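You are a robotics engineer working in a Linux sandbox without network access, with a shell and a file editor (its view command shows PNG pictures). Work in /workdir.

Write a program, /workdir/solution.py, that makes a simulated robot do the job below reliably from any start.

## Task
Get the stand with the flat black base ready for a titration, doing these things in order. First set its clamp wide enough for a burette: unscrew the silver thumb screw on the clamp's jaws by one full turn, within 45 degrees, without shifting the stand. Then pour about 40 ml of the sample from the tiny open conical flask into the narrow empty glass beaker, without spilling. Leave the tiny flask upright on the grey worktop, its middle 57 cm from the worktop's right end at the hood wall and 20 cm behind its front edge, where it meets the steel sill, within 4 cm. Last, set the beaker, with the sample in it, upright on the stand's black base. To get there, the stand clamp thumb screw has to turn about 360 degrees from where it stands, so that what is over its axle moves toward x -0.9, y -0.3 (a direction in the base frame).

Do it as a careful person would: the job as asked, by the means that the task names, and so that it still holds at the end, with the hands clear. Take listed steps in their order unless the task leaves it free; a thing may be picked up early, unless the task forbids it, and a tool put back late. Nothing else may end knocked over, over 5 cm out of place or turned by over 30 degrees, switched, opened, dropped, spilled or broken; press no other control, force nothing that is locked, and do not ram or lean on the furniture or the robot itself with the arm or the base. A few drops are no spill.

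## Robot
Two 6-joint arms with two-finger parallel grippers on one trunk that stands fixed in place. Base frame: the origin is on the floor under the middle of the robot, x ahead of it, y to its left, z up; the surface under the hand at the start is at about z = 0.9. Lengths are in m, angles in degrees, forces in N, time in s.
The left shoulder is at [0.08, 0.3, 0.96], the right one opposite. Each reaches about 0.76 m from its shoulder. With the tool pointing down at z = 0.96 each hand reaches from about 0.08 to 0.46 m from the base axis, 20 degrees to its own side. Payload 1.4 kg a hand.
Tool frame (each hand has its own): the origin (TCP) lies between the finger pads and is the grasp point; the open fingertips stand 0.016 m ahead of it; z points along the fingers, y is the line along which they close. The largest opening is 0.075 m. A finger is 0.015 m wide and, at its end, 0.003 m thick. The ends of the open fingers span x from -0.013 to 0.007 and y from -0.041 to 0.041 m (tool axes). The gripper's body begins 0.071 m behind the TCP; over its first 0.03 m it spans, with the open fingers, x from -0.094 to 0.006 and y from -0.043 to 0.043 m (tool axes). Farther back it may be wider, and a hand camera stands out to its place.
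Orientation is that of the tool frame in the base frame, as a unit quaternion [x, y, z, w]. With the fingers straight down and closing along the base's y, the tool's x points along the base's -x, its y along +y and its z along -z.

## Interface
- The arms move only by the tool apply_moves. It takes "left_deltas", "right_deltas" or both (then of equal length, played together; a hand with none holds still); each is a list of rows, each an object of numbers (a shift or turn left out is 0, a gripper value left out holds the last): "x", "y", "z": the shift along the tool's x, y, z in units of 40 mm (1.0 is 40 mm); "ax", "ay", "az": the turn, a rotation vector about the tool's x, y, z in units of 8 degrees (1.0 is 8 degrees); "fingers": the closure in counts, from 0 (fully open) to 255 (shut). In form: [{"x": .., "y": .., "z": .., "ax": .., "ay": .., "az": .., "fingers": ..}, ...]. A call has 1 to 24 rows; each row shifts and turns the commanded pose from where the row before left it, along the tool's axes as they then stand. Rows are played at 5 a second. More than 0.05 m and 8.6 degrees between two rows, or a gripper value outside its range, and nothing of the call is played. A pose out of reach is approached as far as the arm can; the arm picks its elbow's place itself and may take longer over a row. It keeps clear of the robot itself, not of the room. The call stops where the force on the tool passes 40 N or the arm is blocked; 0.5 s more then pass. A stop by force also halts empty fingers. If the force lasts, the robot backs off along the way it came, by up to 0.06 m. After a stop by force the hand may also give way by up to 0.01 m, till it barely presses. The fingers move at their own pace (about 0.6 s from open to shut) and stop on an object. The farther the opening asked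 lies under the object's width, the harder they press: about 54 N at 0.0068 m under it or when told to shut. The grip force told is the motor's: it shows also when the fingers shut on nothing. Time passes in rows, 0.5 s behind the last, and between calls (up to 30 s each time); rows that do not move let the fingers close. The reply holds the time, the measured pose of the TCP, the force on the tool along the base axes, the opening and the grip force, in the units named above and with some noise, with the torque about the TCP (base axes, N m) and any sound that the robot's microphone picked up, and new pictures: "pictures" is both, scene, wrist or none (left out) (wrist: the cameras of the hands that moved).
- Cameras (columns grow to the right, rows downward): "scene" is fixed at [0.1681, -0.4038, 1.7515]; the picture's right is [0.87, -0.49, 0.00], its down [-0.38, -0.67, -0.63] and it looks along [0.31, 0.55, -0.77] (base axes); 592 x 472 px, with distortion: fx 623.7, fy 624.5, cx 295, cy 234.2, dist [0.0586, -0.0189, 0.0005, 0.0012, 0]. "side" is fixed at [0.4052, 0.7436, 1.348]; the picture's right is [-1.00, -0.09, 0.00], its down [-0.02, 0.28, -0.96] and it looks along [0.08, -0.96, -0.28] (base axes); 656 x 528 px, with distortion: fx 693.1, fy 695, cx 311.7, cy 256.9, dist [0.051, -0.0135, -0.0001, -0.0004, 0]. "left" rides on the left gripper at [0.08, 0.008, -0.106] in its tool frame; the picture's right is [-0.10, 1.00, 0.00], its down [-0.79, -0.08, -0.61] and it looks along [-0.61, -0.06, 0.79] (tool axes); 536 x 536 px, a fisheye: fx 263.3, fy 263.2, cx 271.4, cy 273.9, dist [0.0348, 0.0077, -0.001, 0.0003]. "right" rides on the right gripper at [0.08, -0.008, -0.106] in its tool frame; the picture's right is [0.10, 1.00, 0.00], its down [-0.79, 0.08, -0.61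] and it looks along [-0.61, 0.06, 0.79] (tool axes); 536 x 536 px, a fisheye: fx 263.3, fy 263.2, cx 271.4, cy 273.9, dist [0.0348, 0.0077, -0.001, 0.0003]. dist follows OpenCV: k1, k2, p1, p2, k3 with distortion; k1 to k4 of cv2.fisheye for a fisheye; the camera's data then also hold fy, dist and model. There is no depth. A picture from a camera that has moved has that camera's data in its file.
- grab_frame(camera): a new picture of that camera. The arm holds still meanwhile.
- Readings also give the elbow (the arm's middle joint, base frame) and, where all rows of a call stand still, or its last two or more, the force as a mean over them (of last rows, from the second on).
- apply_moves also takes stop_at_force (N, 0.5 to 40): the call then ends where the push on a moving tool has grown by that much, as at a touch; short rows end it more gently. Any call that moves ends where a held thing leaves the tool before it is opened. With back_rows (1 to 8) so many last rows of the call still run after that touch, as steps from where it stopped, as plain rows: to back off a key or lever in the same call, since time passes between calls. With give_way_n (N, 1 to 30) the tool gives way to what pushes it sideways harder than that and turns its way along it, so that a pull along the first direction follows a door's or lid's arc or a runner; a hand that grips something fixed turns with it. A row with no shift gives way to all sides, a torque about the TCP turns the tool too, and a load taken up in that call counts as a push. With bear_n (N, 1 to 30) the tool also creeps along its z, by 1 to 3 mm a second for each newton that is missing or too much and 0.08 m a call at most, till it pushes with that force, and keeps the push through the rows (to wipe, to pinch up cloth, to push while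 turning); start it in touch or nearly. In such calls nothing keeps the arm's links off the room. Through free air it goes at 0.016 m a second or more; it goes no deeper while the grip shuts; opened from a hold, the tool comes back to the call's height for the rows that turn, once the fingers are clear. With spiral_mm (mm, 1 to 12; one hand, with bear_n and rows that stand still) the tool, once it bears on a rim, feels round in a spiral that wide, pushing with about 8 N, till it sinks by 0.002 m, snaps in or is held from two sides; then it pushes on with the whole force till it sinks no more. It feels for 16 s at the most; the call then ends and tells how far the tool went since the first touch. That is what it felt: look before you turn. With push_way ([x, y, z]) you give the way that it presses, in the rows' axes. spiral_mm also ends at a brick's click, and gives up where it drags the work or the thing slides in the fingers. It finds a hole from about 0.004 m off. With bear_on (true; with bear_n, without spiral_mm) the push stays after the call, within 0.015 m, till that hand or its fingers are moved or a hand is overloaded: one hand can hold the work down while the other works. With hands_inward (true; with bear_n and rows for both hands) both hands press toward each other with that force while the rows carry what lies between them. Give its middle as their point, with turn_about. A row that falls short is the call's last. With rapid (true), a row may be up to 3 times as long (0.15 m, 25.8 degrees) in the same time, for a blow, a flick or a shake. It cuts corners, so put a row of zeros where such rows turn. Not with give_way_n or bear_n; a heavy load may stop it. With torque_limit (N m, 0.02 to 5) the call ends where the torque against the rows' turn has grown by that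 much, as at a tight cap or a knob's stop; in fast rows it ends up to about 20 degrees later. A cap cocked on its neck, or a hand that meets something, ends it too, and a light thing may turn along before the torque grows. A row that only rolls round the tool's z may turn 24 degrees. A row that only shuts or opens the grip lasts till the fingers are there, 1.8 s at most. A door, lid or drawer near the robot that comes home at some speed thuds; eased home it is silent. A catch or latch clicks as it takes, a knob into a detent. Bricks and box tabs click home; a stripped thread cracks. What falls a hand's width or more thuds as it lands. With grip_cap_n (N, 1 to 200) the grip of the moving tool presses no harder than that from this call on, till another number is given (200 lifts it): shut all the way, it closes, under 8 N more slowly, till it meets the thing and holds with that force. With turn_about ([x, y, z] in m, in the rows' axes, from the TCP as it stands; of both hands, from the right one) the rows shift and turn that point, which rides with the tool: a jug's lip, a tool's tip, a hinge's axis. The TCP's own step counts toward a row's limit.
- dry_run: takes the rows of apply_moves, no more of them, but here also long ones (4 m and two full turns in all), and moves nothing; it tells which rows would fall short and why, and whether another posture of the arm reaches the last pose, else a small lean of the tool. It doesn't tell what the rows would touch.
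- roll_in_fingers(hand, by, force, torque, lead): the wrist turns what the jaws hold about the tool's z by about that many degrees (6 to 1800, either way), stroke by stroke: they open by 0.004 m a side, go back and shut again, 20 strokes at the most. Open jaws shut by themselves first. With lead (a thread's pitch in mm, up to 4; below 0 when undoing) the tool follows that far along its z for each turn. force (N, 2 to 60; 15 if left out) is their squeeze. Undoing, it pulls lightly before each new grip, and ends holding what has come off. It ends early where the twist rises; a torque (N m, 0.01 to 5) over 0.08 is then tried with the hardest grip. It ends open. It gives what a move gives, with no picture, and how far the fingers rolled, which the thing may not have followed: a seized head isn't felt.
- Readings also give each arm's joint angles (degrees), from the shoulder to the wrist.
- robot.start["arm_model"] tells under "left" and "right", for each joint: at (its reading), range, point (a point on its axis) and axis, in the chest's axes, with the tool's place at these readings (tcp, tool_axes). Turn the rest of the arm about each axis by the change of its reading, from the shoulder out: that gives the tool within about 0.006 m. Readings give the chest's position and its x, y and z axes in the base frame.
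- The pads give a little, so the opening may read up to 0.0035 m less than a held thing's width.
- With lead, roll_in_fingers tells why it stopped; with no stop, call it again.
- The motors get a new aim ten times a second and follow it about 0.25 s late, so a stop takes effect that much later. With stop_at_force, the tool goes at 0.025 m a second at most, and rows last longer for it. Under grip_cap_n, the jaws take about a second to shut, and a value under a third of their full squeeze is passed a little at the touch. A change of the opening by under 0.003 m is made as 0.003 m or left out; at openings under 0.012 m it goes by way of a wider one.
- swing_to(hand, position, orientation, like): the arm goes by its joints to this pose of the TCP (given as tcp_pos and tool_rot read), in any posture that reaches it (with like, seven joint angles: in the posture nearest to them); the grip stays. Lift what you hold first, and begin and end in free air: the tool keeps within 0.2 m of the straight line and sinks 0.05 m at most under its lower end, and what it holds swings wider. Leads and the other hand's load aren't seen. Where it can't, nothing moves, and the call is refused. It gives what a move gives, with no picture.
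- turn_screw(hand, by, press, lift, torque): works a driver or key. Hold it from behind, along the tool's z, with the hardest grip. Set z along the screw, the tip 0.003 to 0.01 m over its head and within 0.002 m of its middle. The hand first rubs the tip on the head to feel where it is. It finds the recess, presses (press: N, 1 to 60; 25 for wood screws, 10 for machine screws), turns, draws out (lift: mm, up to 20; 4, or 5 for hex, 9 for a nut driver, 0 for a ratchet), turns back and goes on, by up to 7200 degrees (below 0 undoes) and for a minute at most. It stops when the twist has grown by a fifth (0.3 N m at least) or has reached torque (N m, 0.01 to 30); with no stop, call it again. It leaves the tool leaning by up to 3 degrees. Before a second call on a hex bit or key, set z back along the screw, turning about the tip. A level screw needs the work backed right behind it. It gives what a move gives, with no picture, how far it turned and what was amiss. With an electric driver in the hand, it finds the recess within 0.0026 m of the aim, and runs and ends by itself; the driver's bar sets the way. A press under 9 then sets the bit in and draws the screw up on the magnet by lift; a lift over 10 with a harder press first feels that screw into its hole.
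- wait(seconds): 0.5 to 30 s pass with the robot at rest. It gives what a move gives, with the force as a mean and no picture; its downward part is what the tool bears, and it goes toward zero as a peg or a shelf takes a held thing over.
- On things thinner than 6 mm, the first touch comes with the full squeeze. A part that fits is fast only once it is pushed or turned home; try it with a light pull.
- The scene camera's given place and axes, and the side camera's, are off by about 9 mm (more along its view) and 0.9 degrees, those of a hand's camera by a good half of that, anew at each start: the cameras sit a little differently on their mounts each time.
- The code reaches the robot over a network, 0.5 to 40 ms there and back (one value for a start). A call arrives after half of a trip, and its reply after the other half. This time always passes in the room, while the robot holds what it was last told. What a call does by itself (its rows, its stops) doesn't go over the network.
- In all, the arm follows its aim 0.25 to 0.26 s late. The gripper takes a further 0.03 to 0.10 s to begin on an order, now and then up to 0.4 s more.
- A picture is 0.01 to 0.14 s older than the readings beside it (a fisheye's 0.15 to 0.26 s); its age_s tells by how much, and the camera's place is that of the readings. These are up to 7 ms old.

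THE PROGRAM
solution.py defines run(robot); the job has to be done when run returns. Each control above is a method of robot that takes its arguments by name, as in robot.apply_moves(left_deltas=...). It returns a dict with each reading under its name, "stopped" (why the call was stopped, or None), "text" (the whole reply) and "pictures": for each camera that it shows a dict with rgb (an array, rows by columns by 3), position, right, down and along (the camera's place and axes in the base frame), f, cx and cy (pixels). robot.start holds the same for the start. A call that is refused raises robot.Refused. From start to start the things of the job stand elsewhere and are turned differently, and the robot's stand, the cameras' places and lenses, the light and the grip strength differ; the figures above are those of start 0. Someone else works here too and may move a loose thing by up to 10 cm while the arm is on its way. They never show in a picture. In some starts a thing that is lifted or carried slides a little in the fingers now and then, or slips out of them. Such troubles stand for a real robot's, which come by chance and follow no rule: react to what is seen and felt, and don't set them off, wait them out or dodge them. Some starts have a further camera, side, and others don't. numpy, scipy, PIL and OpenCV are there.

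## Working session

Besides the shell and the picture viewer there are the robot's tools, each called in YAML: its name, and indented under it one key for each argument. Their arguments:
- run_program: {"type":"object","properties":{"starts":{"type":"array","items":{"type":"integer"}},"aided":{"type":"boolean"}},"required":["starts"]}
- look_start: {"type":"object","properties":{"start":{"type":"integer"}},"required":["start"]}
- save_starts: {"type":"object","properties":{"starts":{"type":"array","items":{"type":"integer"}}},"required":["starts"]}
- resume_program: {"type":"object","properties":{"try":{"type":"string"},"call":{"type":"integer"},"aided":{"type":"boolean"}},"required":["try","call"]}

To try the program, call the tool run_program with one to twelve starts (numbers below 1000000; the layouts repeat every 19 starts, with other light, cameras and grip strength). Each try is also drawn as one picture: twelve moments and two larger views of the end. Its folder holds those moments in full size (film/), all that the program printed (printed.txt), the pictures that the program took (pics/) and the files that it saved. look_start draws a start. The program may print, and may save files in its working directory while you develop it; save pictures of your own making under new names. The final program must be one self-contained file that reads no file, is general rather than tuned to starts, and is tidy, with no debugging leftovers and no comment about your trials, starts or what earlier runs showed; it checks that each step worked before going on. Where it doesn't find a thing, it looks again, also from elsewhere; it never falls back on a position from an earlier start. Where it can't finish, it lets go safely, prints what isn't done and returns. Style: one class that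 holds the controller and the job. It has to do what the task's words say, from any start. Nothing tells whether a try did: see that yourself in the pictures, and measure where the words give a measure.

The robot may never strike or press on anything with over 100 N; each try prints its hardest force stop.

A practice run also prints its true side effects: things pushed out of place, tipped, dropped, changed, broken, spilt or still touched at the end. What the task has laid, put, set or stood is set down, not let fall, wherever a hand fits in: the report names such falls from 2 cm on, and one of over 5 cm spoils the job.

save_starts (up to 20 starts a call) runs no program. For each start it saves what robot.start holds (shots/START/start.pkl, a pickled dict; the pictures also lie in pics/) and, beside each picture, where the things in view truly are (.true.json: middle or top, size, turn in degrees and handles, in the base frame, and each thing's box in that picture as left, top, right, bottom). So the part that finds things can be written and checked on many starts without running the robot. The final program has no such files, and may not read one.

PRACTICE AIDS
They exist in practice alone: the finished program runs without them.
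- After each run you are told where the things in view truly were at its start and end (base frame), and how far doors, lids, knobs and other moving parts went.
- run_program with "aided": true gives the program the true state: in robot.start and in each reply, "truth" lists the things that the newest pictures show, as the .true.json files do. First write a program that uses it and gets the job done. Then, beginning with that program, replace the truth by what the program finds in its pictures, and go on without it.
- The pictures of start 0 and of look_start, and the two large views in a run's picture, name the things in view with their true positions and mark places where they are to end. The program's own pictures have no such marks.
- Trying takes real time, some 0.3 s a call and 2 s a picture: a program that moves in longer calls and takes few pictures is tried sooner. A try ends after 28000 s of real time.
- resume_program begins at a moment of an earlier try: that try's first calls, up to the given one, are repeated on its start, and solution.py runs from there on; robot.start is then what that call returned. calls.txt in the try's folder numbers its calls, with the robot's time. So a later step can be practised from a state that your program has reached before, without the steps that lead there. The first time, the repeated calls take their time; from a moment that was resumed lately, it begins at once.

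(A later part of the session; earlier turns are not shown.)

View /workdir/pics/m0.png

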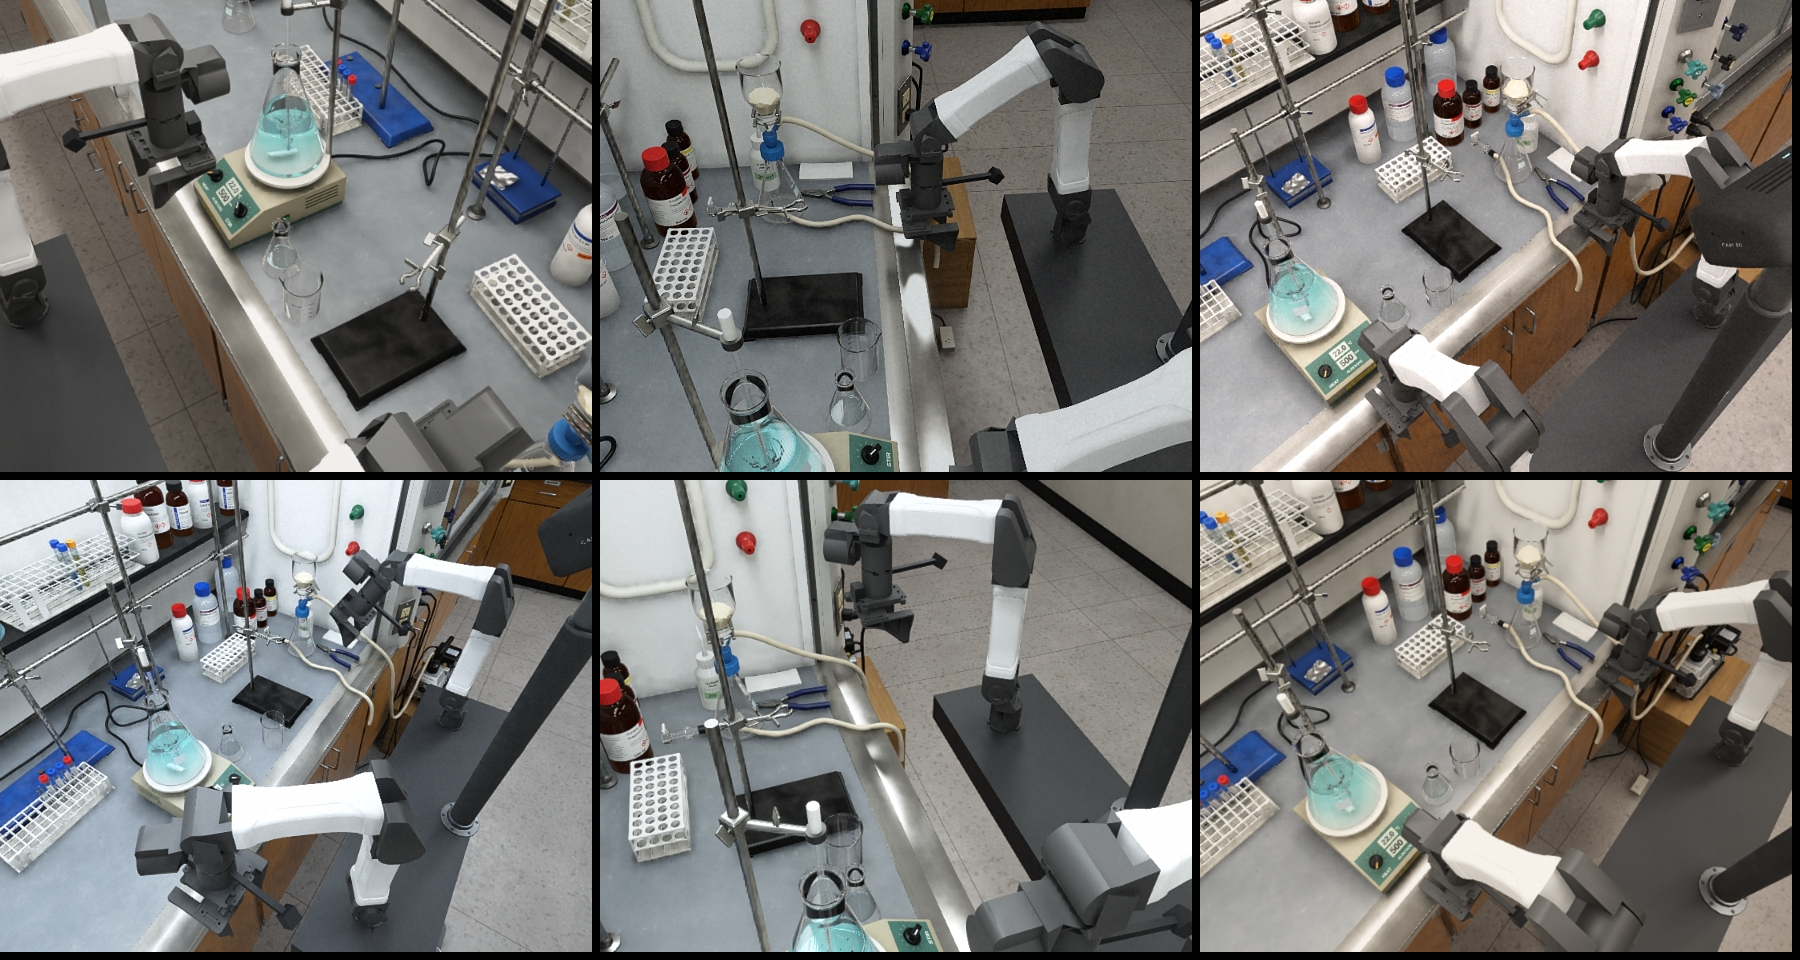

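```bash
cd /workdir; cat > dump.py <<'E'
import json,pickle,sys,glob,numpy as np
for s in sys.argv[1:]:
    T={}
    for f in glob.glob(f'shots/{s}/pics/*.true.json'):
        for t in json.load(open(f))['things']: T[t['name']]=t
    d=pickle.load(open(f'shots/{s}/start.pkl','rb'))
    g=lambda n,k: T.get(n,{}).get(k)
    print(s,'scr',g('stand clamp thumb screw','pivot'),g('stand clamp thumb screw','axis'),g('stand clamp thumb screw','now'),'| fl',g('tiny conical flask','centre'),'| bk',g('narrow beaker','centre'),g('narrow beaker','yaw'),'| base',g('retort stand base','top'),g('retort stand base','yaw'),'| wt',g('hood worktop','centre'),g('hood worktop','yaw'),'| hot',g('hotplate stirrer','centre'), 'ff',g('filter flask','centre'))
    print('     scene',d['pictures']['scene']['position'],d['pictures']['scene']['along'],d['pictures']['scene']['f'],d['pictures']['scene']['rgb'].shape, d['left_tcp_pos'],d['right_tcp_pos'], d['pictures']['left']['f'], 'side' in d['pictures'] and d['pictures']['side']['position'])
E
python3 dump.py $(seq 0 18)
```

```text
0 scr [0.553, -0.08, 1.11] [0.32, -0.95, 0.0] 0.0 | fl [0.46, 0.15, 0.953] | bk [0.447, 0.059, 0.941] -32.0 | base [0.517, -0.087, 0.919] -90.0 | wt [0.725, 0.905, 0.885] -90.0 | hot [0.513, 0.288, 1.15] ff [0.58, -0.321, 0.975]
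     scene [ 0.1681 -0.4038  1.7515] [ 0.3113  0.5522 -0.7734] 623.7 (472, 592, 3) [0.306, 0.3025, 1.0331] [0.3984, -0.299, 1.0363] 263.3 [0.4052 0.7436 1.348 ]
1 scr [0.603, -0.13, 1.11] [0.32, -0.95, 0.0] 0.0 | fl [0.51, 0.1, 0.953] | bk [0.49, 0.012, 0.941] 2.0 | base [0.567, -0.137, 0.919] -90.0 | wt [0.775, 0.855, 0.885] -90.0 | hot [0.563, 0.238, 1.15] ff [0.63, -0.371, 0.975]
     scene [0.4816 0.5831 1.7321] [-0.0483 -0.7315 -0.6801] 623.7 (472, 592, 3) [0.3067, 0.3007, 0.8852] [0.3068, -0.2981, 0.8843] 263.3 [0.1632 0.108  1.9106]
2 scr [0.603, -0.03, 1.11] [0.32, -0.95, 0.0] 0.0 | fl [0.514, 0.205, 0.953] | bk [0.478, 0.106, 0.941] -178.0 | base [0.567, -0.037, 0.919] -90.0 | wt [0.775, 0.955, 0.885] -90.0 | hot [0.563, 0.338, 1.15] ff [0.63, -0.271, 0.975]
     scene [-0.0947  0.5153  2.0565] [ 0.4299 -0.407  -0.8059] 623.7 (472, 592, 3) [0.3031, 0.3007, 0.8911] [0.309, -0.2996, 0.8845] 263.3 [0.465  0.8169 1.333 ]
3 scr [0.553, -0.08, 1.11] [0.32, -0.95, 0.0] 0.0 | fl [0.517, 0.15, 0.953] | bk [0.447, 0.055, 0.941] -4.0 | base [0.517, -0.087, 0.919] -90.0 | wt [0.725, 0.905, 0.885] -90.0 | hot None ff [0.58, -0.321, 0.975]
     scene [0.0566 0.6188 1.731 ] [ 0.3416 -0.5797 -0.7398] 398.1 (472, 592, 3) [0.2364, 0.4631, 1.0345] [0.3979, -0.3, 1.0362] 263.3 [-0.35   -0.8572  1.332 ]
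4 scr [0.553, -0.18, 1.11] [0.32, -0.95, 0.0] 0.0 | fl [0.481, 0.051, 0.953] | bk [0.474, -0.044, 0.941] -76.0 | base [0.517, -0.187, 0.919] -90.0 | wt [0.725, 0.805, 0.885] -90.0 | hot [0.513, 0.188, 1.15] ff None
     scene [0.6134 0.5449 1.7133] [-0.2583 -0.7094 -0.6558] 623.7 (472, 592, 3) [0.3054, 0.3016, 1.0328] [0.2366, -0.4626, 1.0347] 263.3 [0.1362 0.0429 1.9564]
5 scr [0.603, -0.03, 1.11] [0.32, -0.95, 0.0] 0.0 | fl [0.51, 0.2, 0.953] | bk [0.498, 0.118, 0.941] 173.0 | base [0.567, -0.037, 0.919] -90.0 | wt [0.775, 0.955, 0.885] -90.0 | hot [0.563, 0.338, 1.15] ff [0.63, -0.271, 0.975]
     scene [0.1546 0.4334 1.7874] [ 0.3455 -0.4507 -0.8231] 450.3 (472, 592, 3) [0.3065, 0.3005, 0.8845] [0.3046, -0.2998, 0.8839] 263.3 [0.4082 1.1387 1.4895]
6 scr None None None | fl [0.578, 0.11, 0.953] | bk [0.491, 0.031, 0.941] -20.0 | base [0.567, -0.137, 0.919] -90.0 | wt [0.775, 0.855, 0.885] -90.0 | hot [0.563, 0.238, 1.15] ff [0.63, -0.371, 0.975]
     scene [0.1598 0.6175 1.625 ] [ 0.3171 -0.6881 -0.6527] 413.7 (472, 592, 3) [0.3067, 0.3001, 0.8847] [0.3062, -0.2974, 0.8843] 263.3 [0.4799 1.1294 1.5153]
7 scr [0.553, -0.08, 1.11] [0.32, -0.95, 0.0] 0.0 | fl [0.491, 0.16, 0.953] | bk [0.503, 0.057, 0.941] 112.0 | base [0.517, -0.087, 0.919] -90.0 | wt [0.725, 0.905, 0.885] -90.0 | hot [0.513, 0.288, 1.15] ff [0.58, -0.321, 0.975]
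     scene [ 0.0732 -0.3708  1.7278] [ 0.4517  0.5168 -0.7272] 623.7 (472, 592, 3) [0.31, 0.3017, 1.0327] [0.3988, -0.302, 1.0363] 263.3 [0.5072 0.7444 1.3479]
8 scr [0.553, -0.18, 1.11] [0.32, -0.95, 0.0] 0.0 | fl [0.516, 0.061, 0.953] | bk [0.447, -0.043, 0.941] -61.0 | base [0.517, -0.187, 0.919] -90.0 | wt [0.725, 0.805, 0.885] -90.0 | hot [0.513, 0.188, 1.15] ff None
     scene [ 0.1367 -0.5377  1.8337] [ 0.3091  0.5394 -0.7833] 623.7 (472, 592, 3) [0.3057, 0.3022, 1.0325] [0.2366, -0.462, 1.0344] 263.3 [0.4945 0.7183 1.4625]
9 scr [0.603, -0.03, 1.11] [0.32, -0.95, 0.0] 0.0 | fl [0.502, 0.201, 0.953] | bk [0.482, 0.107, 0.941] -28.0 | base [0.567, -0.037, 0.919] -90.0 | wt [0.775, 0.955, 0.885] -90.0 | hot [0.563, 0.338, 1.15] ff [0.63, -0.271, 0.975]
     scene [0.1394 0.4015 1.7988] [ 0.3589 -0.4207 -0.8332] 453.5 (472, 592, 3) [0.3055, 0.298, 0.8846] [0.3059, -0.2999, 0.8841] 263.3 [0.2624 0.8003 1.3136]
10 scr [0.603, -0.13, 1.11] [0.32, -0.95, 0.0] 0.0 | fl [0.542, 0.096, 0.953] | bk [0.48, 0.0, 0.941] -90.0 | base [0.567, -0.137, 0.919] -90.0 | wt [0.775, 0.855, 0.885] -90.0 | hot [0.563, 0.238, 1.15] ff [0.63, -0.371, 0.975]
     scene [0.1106 0.4981 1.7169] [ 0.3668 -0.5627 -0.7408] 409.1 (472, 592, 3) [0.3053, 0.3, 0.8845] [0.3062, -0.3001, 0.8842] 263.3 [0.5581 0.7966 1.3696]
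11 scr [0.603, -0.08, 1.11] [0.32, -0.95, 0.0] 0.0 | fl [0.534, 0.147, 0.953] | bk [0.48, 0.05, 0.941] -90.0 | base [0.567, -0.087, 0.919] -90.0 | wt [0.775, 0.905, 0.885] -90.0 | hot [0.563, 0.288, 1.15] ff [0.63, -0.321, 0.975]
     scene [-0.081   1.1335  2.1096] [ 0.3278 -0.6855 -0.6501] 623.7 (472, 592, 3) [0.3021, 0.2991, 0.8887] [0.308, -0.2997, 0.8846] 263.3 [0.2689 1.0913 1.5661]
12 scr [0.553, -0.18, 1.11] [0.32, -0.95, 0.0] 0.0 | fl [0.481, 0.047, 0.953] | bk [0.462, -0.045, 0.941] 104.0 | base [0.517, -0.187, 0.919] -90.0 | wt [0.725, 0.805, 0.885] -90.0 | hot [0.513, 0.188, 1.15] ff None
     scene [ 0.1242 -0.6842  1.7032] [ 0.2801  0.5987 -0.7504] 472.2 (472, 592, 3) [0.3062, 0.3002, 1.0324] [0.2375, -0.4612, 1.0338] 263.3 [0.858  0.6421 1.3158]
13 scr [0.553, -0.13, 1.11] [0.32, -0.95, 0.0] 0.0 | fl [0.448, 0.108, 0.953] | bk [0.482, 0.012, 0.941] -170.0 | base [0.517, -0.137, 0.919] -90.0 | wt [0.725, 0.855, 0.885] -90.0 | hot None ff [0.58, -0.371, 0.975]
     scene [ 0.8531 -0.2071  1.7228] [-0.5593  0.2421 -0.7928] 545.1 (472, 592, 3) [0.3065, 0.2976, 1.0326] [0.4971, -0.298, 1.036] 263.3 [ 0.0374 -0.668   1.2476]
14 scr [0.553, -0.18, 1.11] [0.32, -0.95, 0.0] 0.0 | fl [0.48, 0.057, 0.953] | bk [0.507, -0.033, 0.941] -87.0 | base [0.517, -0.187, 0.919] -90.0 | wt [0.725, 0.805, 0.885] -90.0 | hot [0.513, 0.188, 1.15] ff None
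     scene [-0.3166 -0.9177  2.3134] [ 0.4038  0.4983 -0.7672] 623.7 (472, 592, 3) [0.303, 0.3002, 1.0324] [0.2385, -0.4618, 1.0344] 263.3 [0.838  0.6313 1.4033]
15 scr [0.553, -0.08, 1.11] [0.32, -0.95, 0.0] 0.0 | fl [0.531, 0.153, 0.953] | bk [0.433, 0.092, 0.941] 78.0 | base [0.517, -0.087, 0.919] -90.0 | wt [0.725, 0.905, 0.885] -90.0 | hot [0.513, 0.288, 1.15] ff [0.58, -0.321, 0.975]
     scene [-0.0028  0.3395  1.7033] [ 0.5825 -0.4554 -0.6732] 622.9 (472, 592, 3) [0.303, 0.3, 1.0329] [0.3982, -0.2979, 1.036] 263.3 [0.7675 1.0296 1.3569]
16 scr [0.603, -0.08, 1.11] [0.32, -0.95, 0.0] 0.0 | fl [0.55, 0.151, 0.953] | bk [0.545, 0.05, 0.941] -84.0 | base [0.567, -0.087, 0.919] -90.0 | wt [0.775, 0.905, 0.885] -90.0 | hot [0.563, 0.288, 1.15] ff [0.63, -0.321, 0.975]
     scene [ 0.1391 -0.5673  1.6655] [ 0.3437  0.6011 -0.7215] 462.3 (472, 592, 3) [0.3023, 0.3021, 0.8886] [0.3029, -0.2981, 0.8844] 263.3 [0.1164 1.0811 1.5312]
17 scr [0.553, -0.08, 1.11] [0.32, -0.95, 0.0] 0.0 | fl [0.5, 0.162, 0.953] | bk [0.442, 0.062, 0.941] -109.0 | base [0.517, -0.087, 0.919] -90.0 | wt [0.725, 0.905, 0.885] -90.0 | hot None ff [0.58, -0.321, 0.975]
     scene [-0.0975  0.53    1.6916] [ 0.5438 -0.4871 -0.6834] 434.1 (472, 592, 3) [0.2373, 0.4598, 1.0335] [0.3977, -0.2978, 1.0359] 263.3 [0.6636 0.8469 1.4478]
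18 scr [0.553, -0.08, 1.11] [0.32, -0.95, 0.0] 0.0 | fl [0.478, 0.146, 0.953] | bk [0.469, 0.056, 0.941] -99.0 | base [0.517, -0.087, 0.919] -90.0 | wt [0.725, 0.905, 0.885] -90.0 | hot None ff [0.58, -0.321, 0.975]
     scene [0.095  0.6051 1.7643] [ 0.3096 -0.5535 -0.7732] 393.6 (472, 592, 3) [0.2356, 0.4602, 1.0338] [0.3981, -0.2998, 1.0355] 263.3 [0.3627 1.2363 1.5433]
```

View /workdir/pics/m6.png

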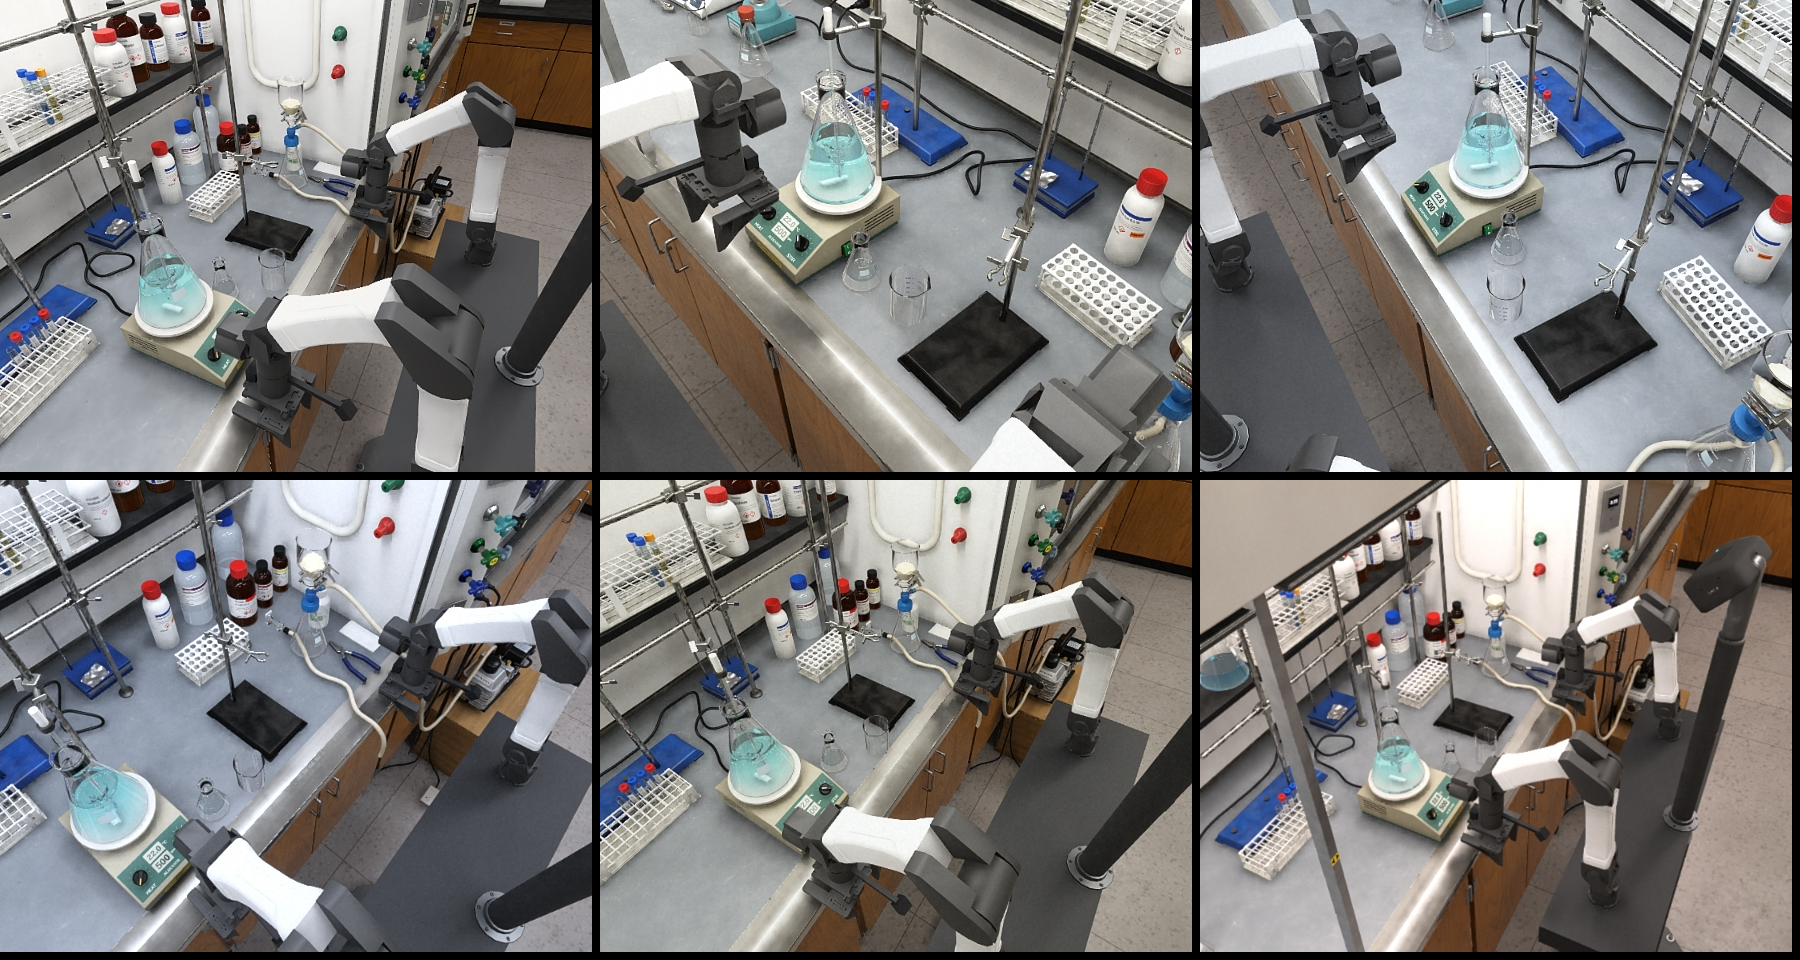

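View /workdir/pics/m12.png

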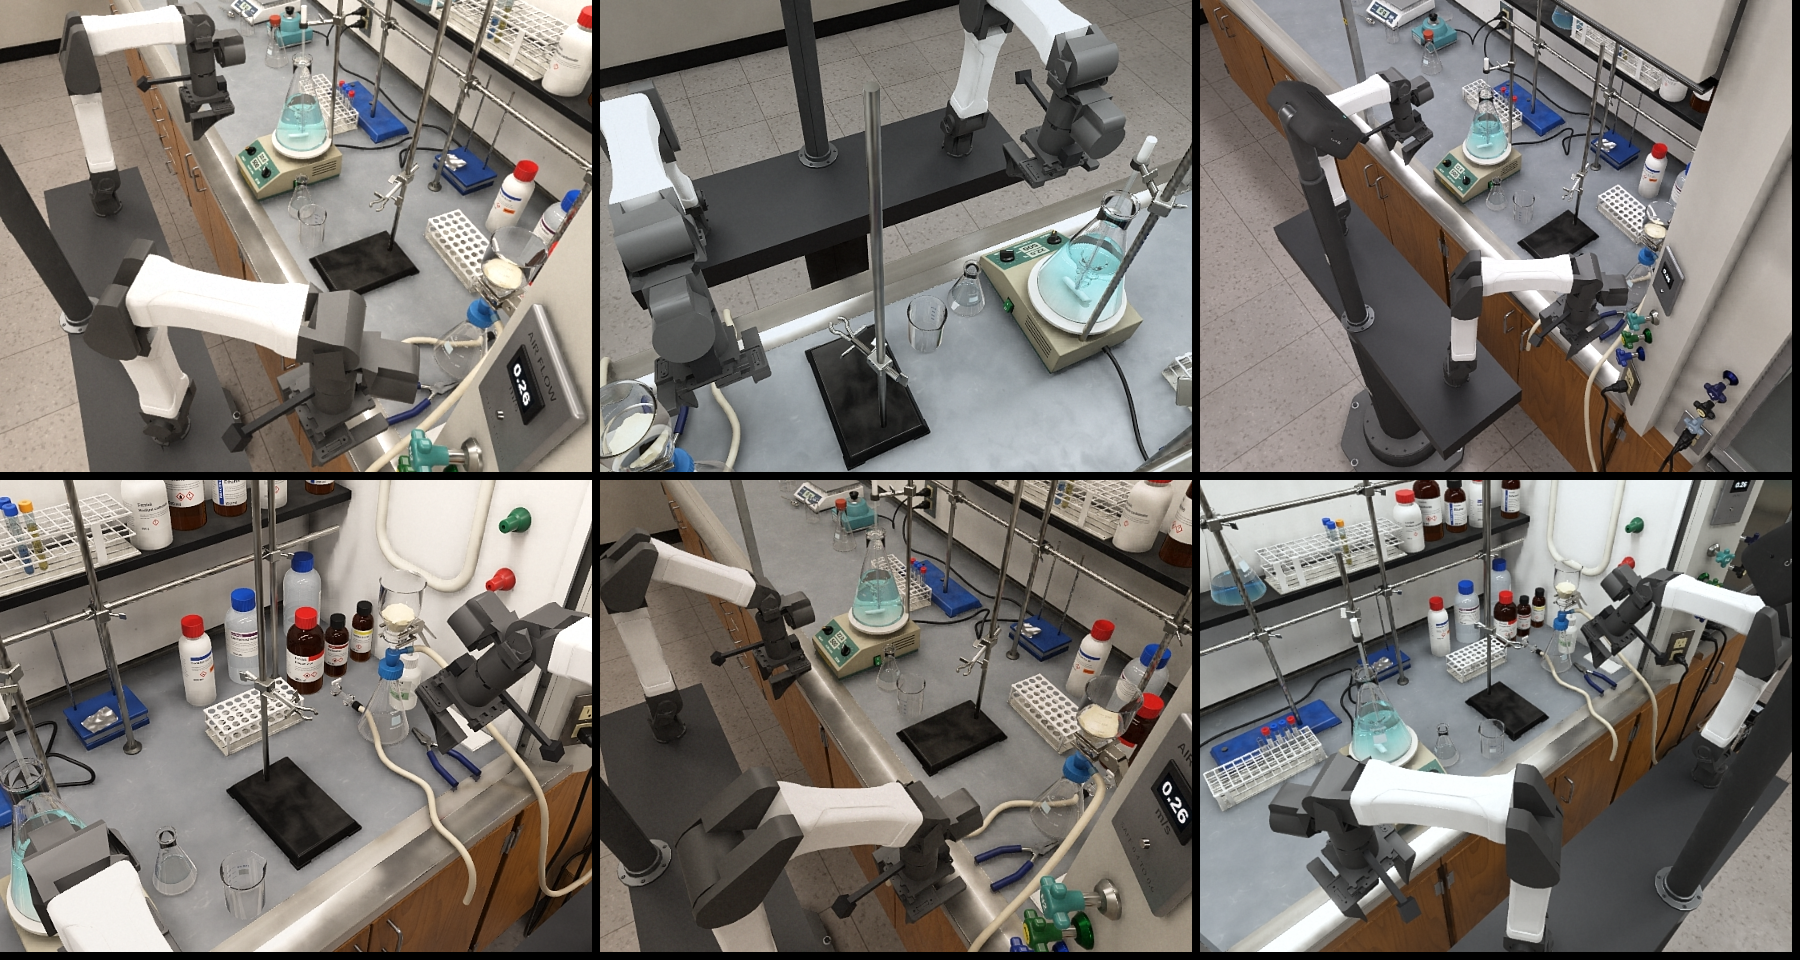

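```bash
cd /workdir; cat > crops.py <<'E'
import json,sys
from PIL import Image
name=sys.argv[1]; half=int(sys.argv[2]); out=sys.argv[3]
tiles=[]
for s in range(19):
    for c in ['scene','side','left','right']:
        T={t['name']:t for t in json.load(open(f'shots/{s}/pics/000_{c}.true.json'))['things']}
        if name in T and 'box' in T[name]:
            b=T[name]['box']
            if b[2]-b[0]<int(sys.argv[4]): continue
            im=Image.open(f'shots/{s}/pics/000_{c}.png')
            cx,cy=(b[0]+b[2])//2,(b[1]+b[3])//2
            if not(0<cx<im.width and 0<cy<im.height): continue
            tiles.append(im.crop((cx-half,cy-half,cx+half,cy+half)).resize((300,300),Image.BICUBIC)); print(len(tiles)-1,s,c,b)
W=Image.new('RGB',(1800,300*((min(len(tiles),24)+5)//6)))
for i,t in enumerate(tiles[:24]): W.paste(t,(300*(i%6),300*(i//6)))
W.save(out)
E
python3 crops.py 'stand clamp thumb screw' 45 pics/c1.png 14;python3 crops.py 'tiny conical flask' 55 pics/c2.png 38
```

```text
0 0 scene [429, 265, 446, 280]
1 0 left [26, 448, 40, 467]
2 0 right [419, 388, 440, 407]
3 3 side [438, 267, 452, 279]
4 3 right [415, 383, 435, 401]
5 4 right [407, 475, 426, 492]
6 7 scene [412, 257, 429, 272]
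7 7 left [20, 457, 36, 478]
8 7 right [419, 396, 440, 414]
9 8 scene [421, 267, 437, 282]
10 8 right [428, 464, 446, 480]
11 12 left [-5, 448, 10, 467]
12 12 right [407, 470, 426, 486]
13 13 scene [240, 345, 255, 359]
14 13 side [459, 273, 480, 291]
15 13 left [9, 442, 23, 460]
16 13 right [437, 383, 465, 411]
17 14 right [417, 476, 437, 494]
18 15 right [416, 387, 436, 406]
19 17 right [408, 382, 428, 401]
20 18 right [423, 382, 443, 401]
0 0 scene [262, 217, 301, 279]
1 0 side [285, 416, 341, 510]
2 1 scene [226, 367, 271, 434]
3 1 left [50, 399, 159, 526]
4 1 right [474, 385, 575, 510]
5 2 side [241, 435, 297, 523]
6 2 left [178, 481, 218, 526]
7 3 left [83, 349, 126, 419]
8 3 right [508, 248, 549, 313]
9 4 left [82, 308, 135, 394]
10 4 right [474, 334, 529, 404]
11 5 left [126, 459, 204, 540]
12 6 left [113, 444, 175, 536]
13 6 right [444, 410, 542, 516]
14 7 scene [242, 229, 281, 293]
15 7 side [234, 423, 273, 491]
16 8 left [93, 318, 131, 397]
17 9 side [191, 417, 251, 530]
18 9 left [166, 465, 210, 533]
19 10 left [63, 403, 153, 515]
20 10 right [479, 393, 552, 497]
21 11 side [201, 370, 239, 426]
22 11 left [115, 420, 180, 517]
23 12 left [71, 320, 131, 411]
24 12 right [481, 335, 531, 403]
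25 13 scene [347, 259, 385, 316]
26 13 side [248, 333, 297, 421]
27 13 left [113, 295, 159, 349]
28 14 left [73, 296, 127, 383]
29 14 right [480, 329, 539, 400]
30 15 scene [152, 346, 197, 416]
31 15 right [500, 249, 542, 320]
32 16 left [125, 421, 194, 522]
33 16 right [469, 377, 551, 474]
34 17 left [62, 322, 103, 395]
35 17 right [511, 250, 552, 311]
36 18 left [54, 323, 105, 399]
```

View /workdir/pics/c1.png

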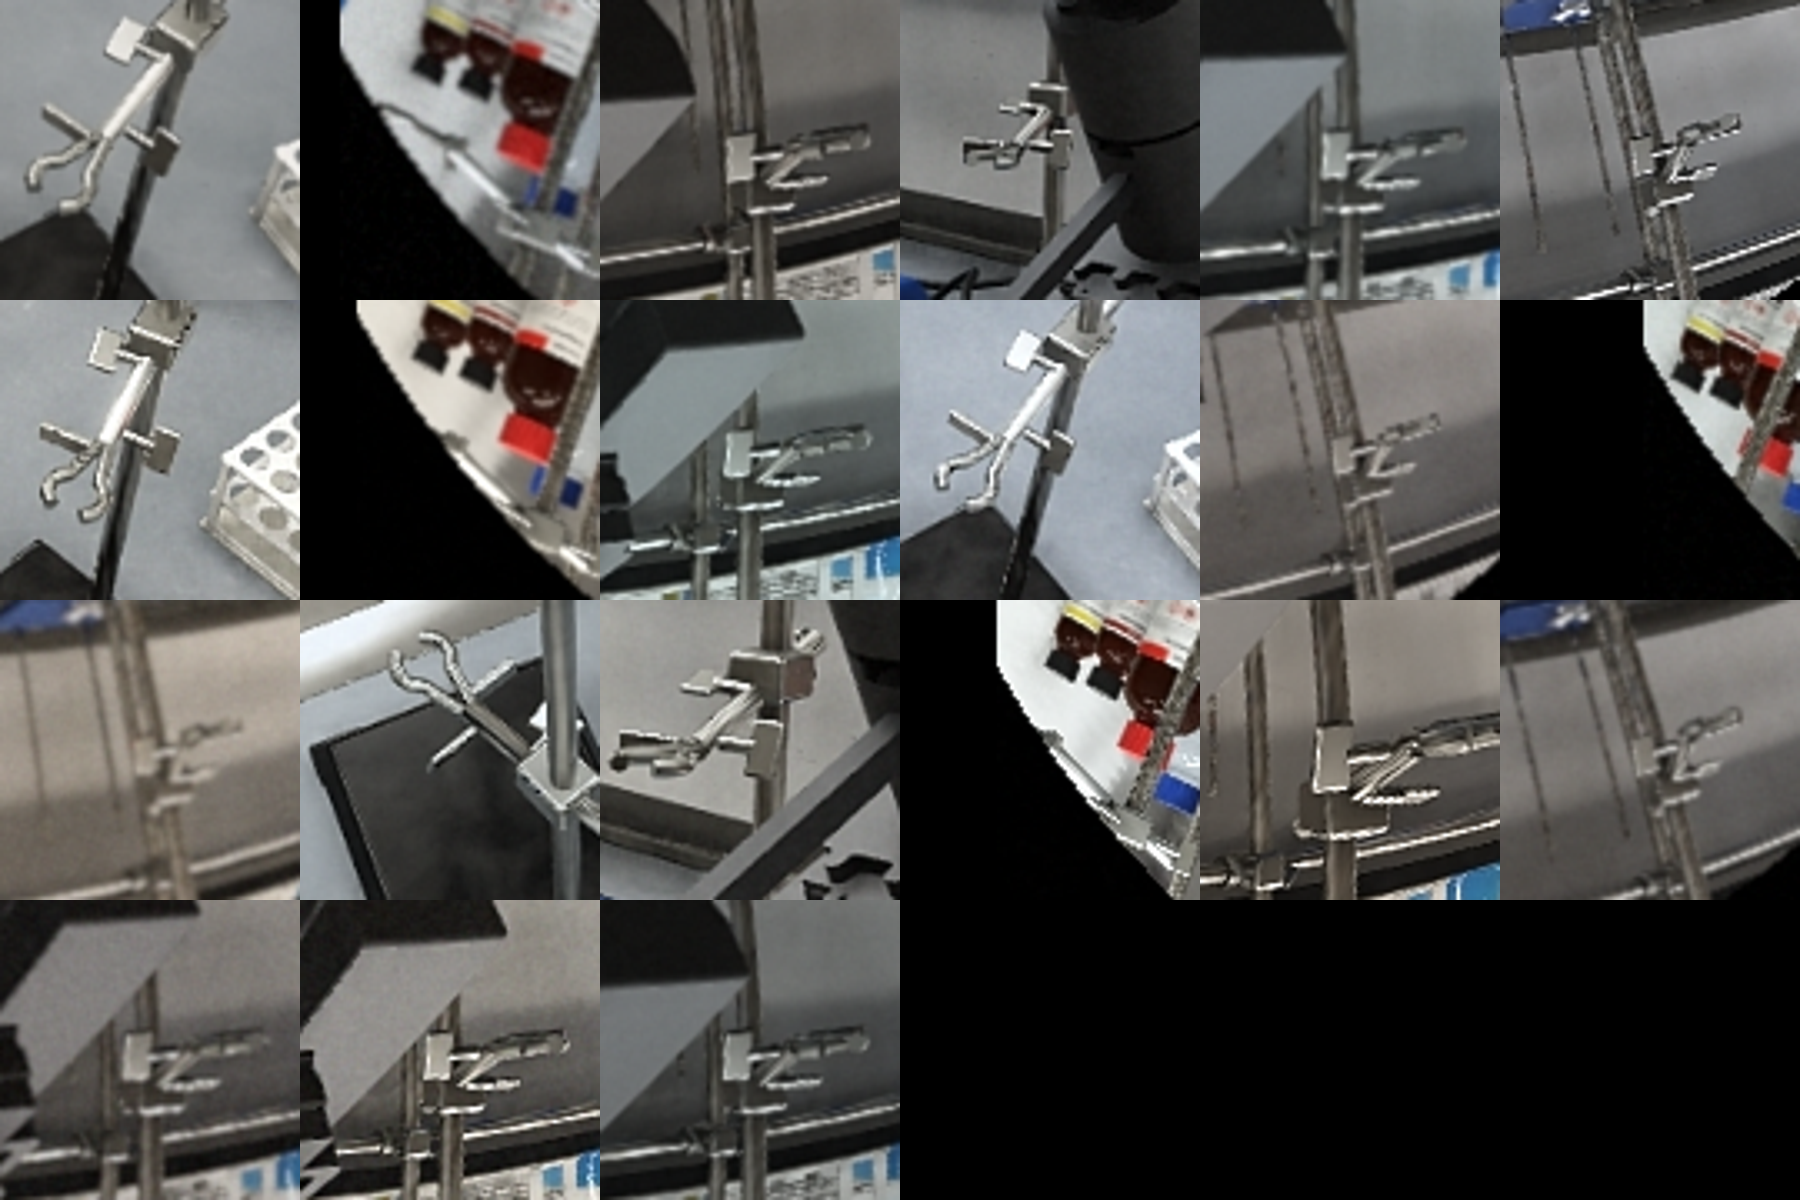

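View /workdir/pics/c2.png

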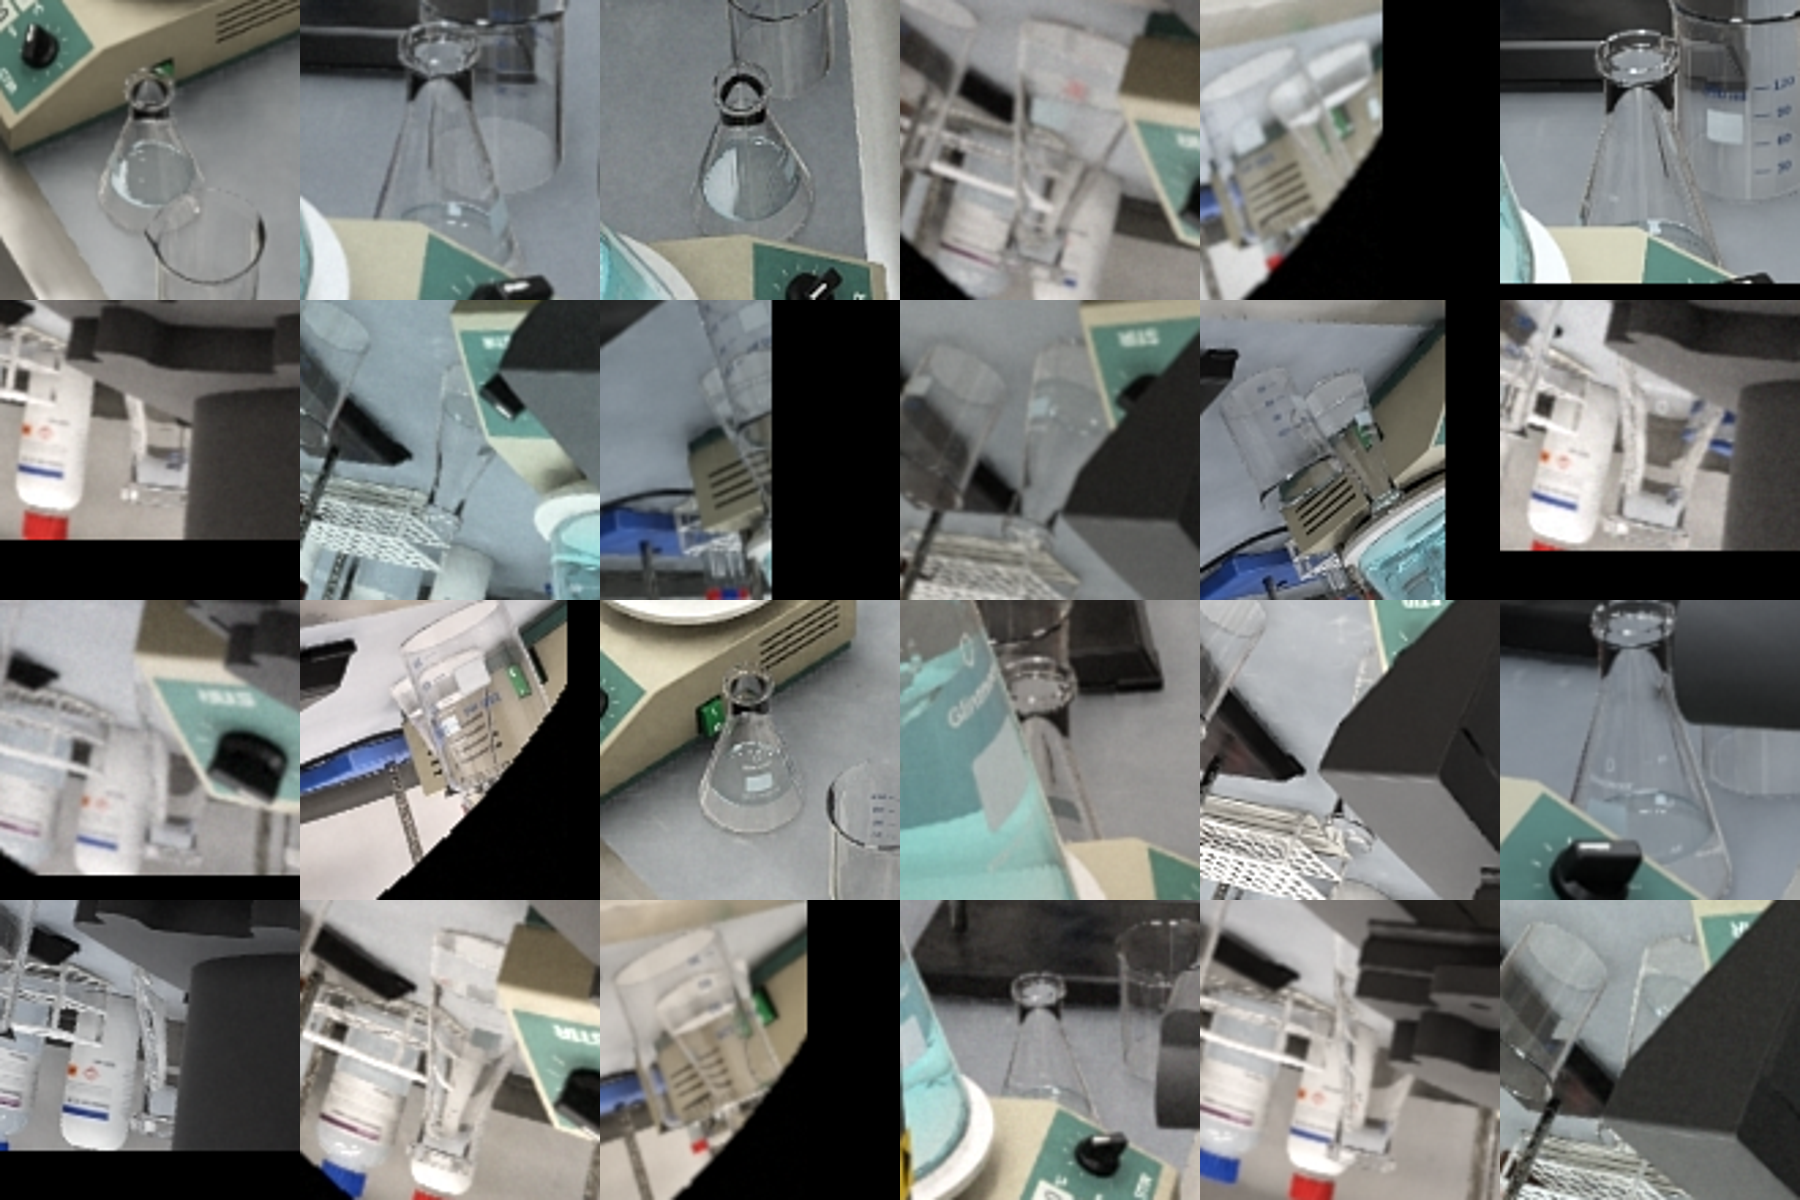

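```bash
cd /workdir; python3 - <<'E'
from PIL import Image
W=Image.new('RGB',(1800,1100))
for i,(s,c) in enumerate([(13,'right'),(13,'side'),(1,'left'),(3,'side'),(1,'side'),(12,'side')]):
    im=Image.open(f'shots/{s}/pics/000_{c}.png'); W.paste(im,(600*(i%3),550*(i//3)))
W.save('pics/v.png')
im=Image.open('shots/13/pics/000_right.png'); im.resize((1340,1340),Image.BICUBIC).save('pics/v2.png')
E
```

```text
(no output)
```

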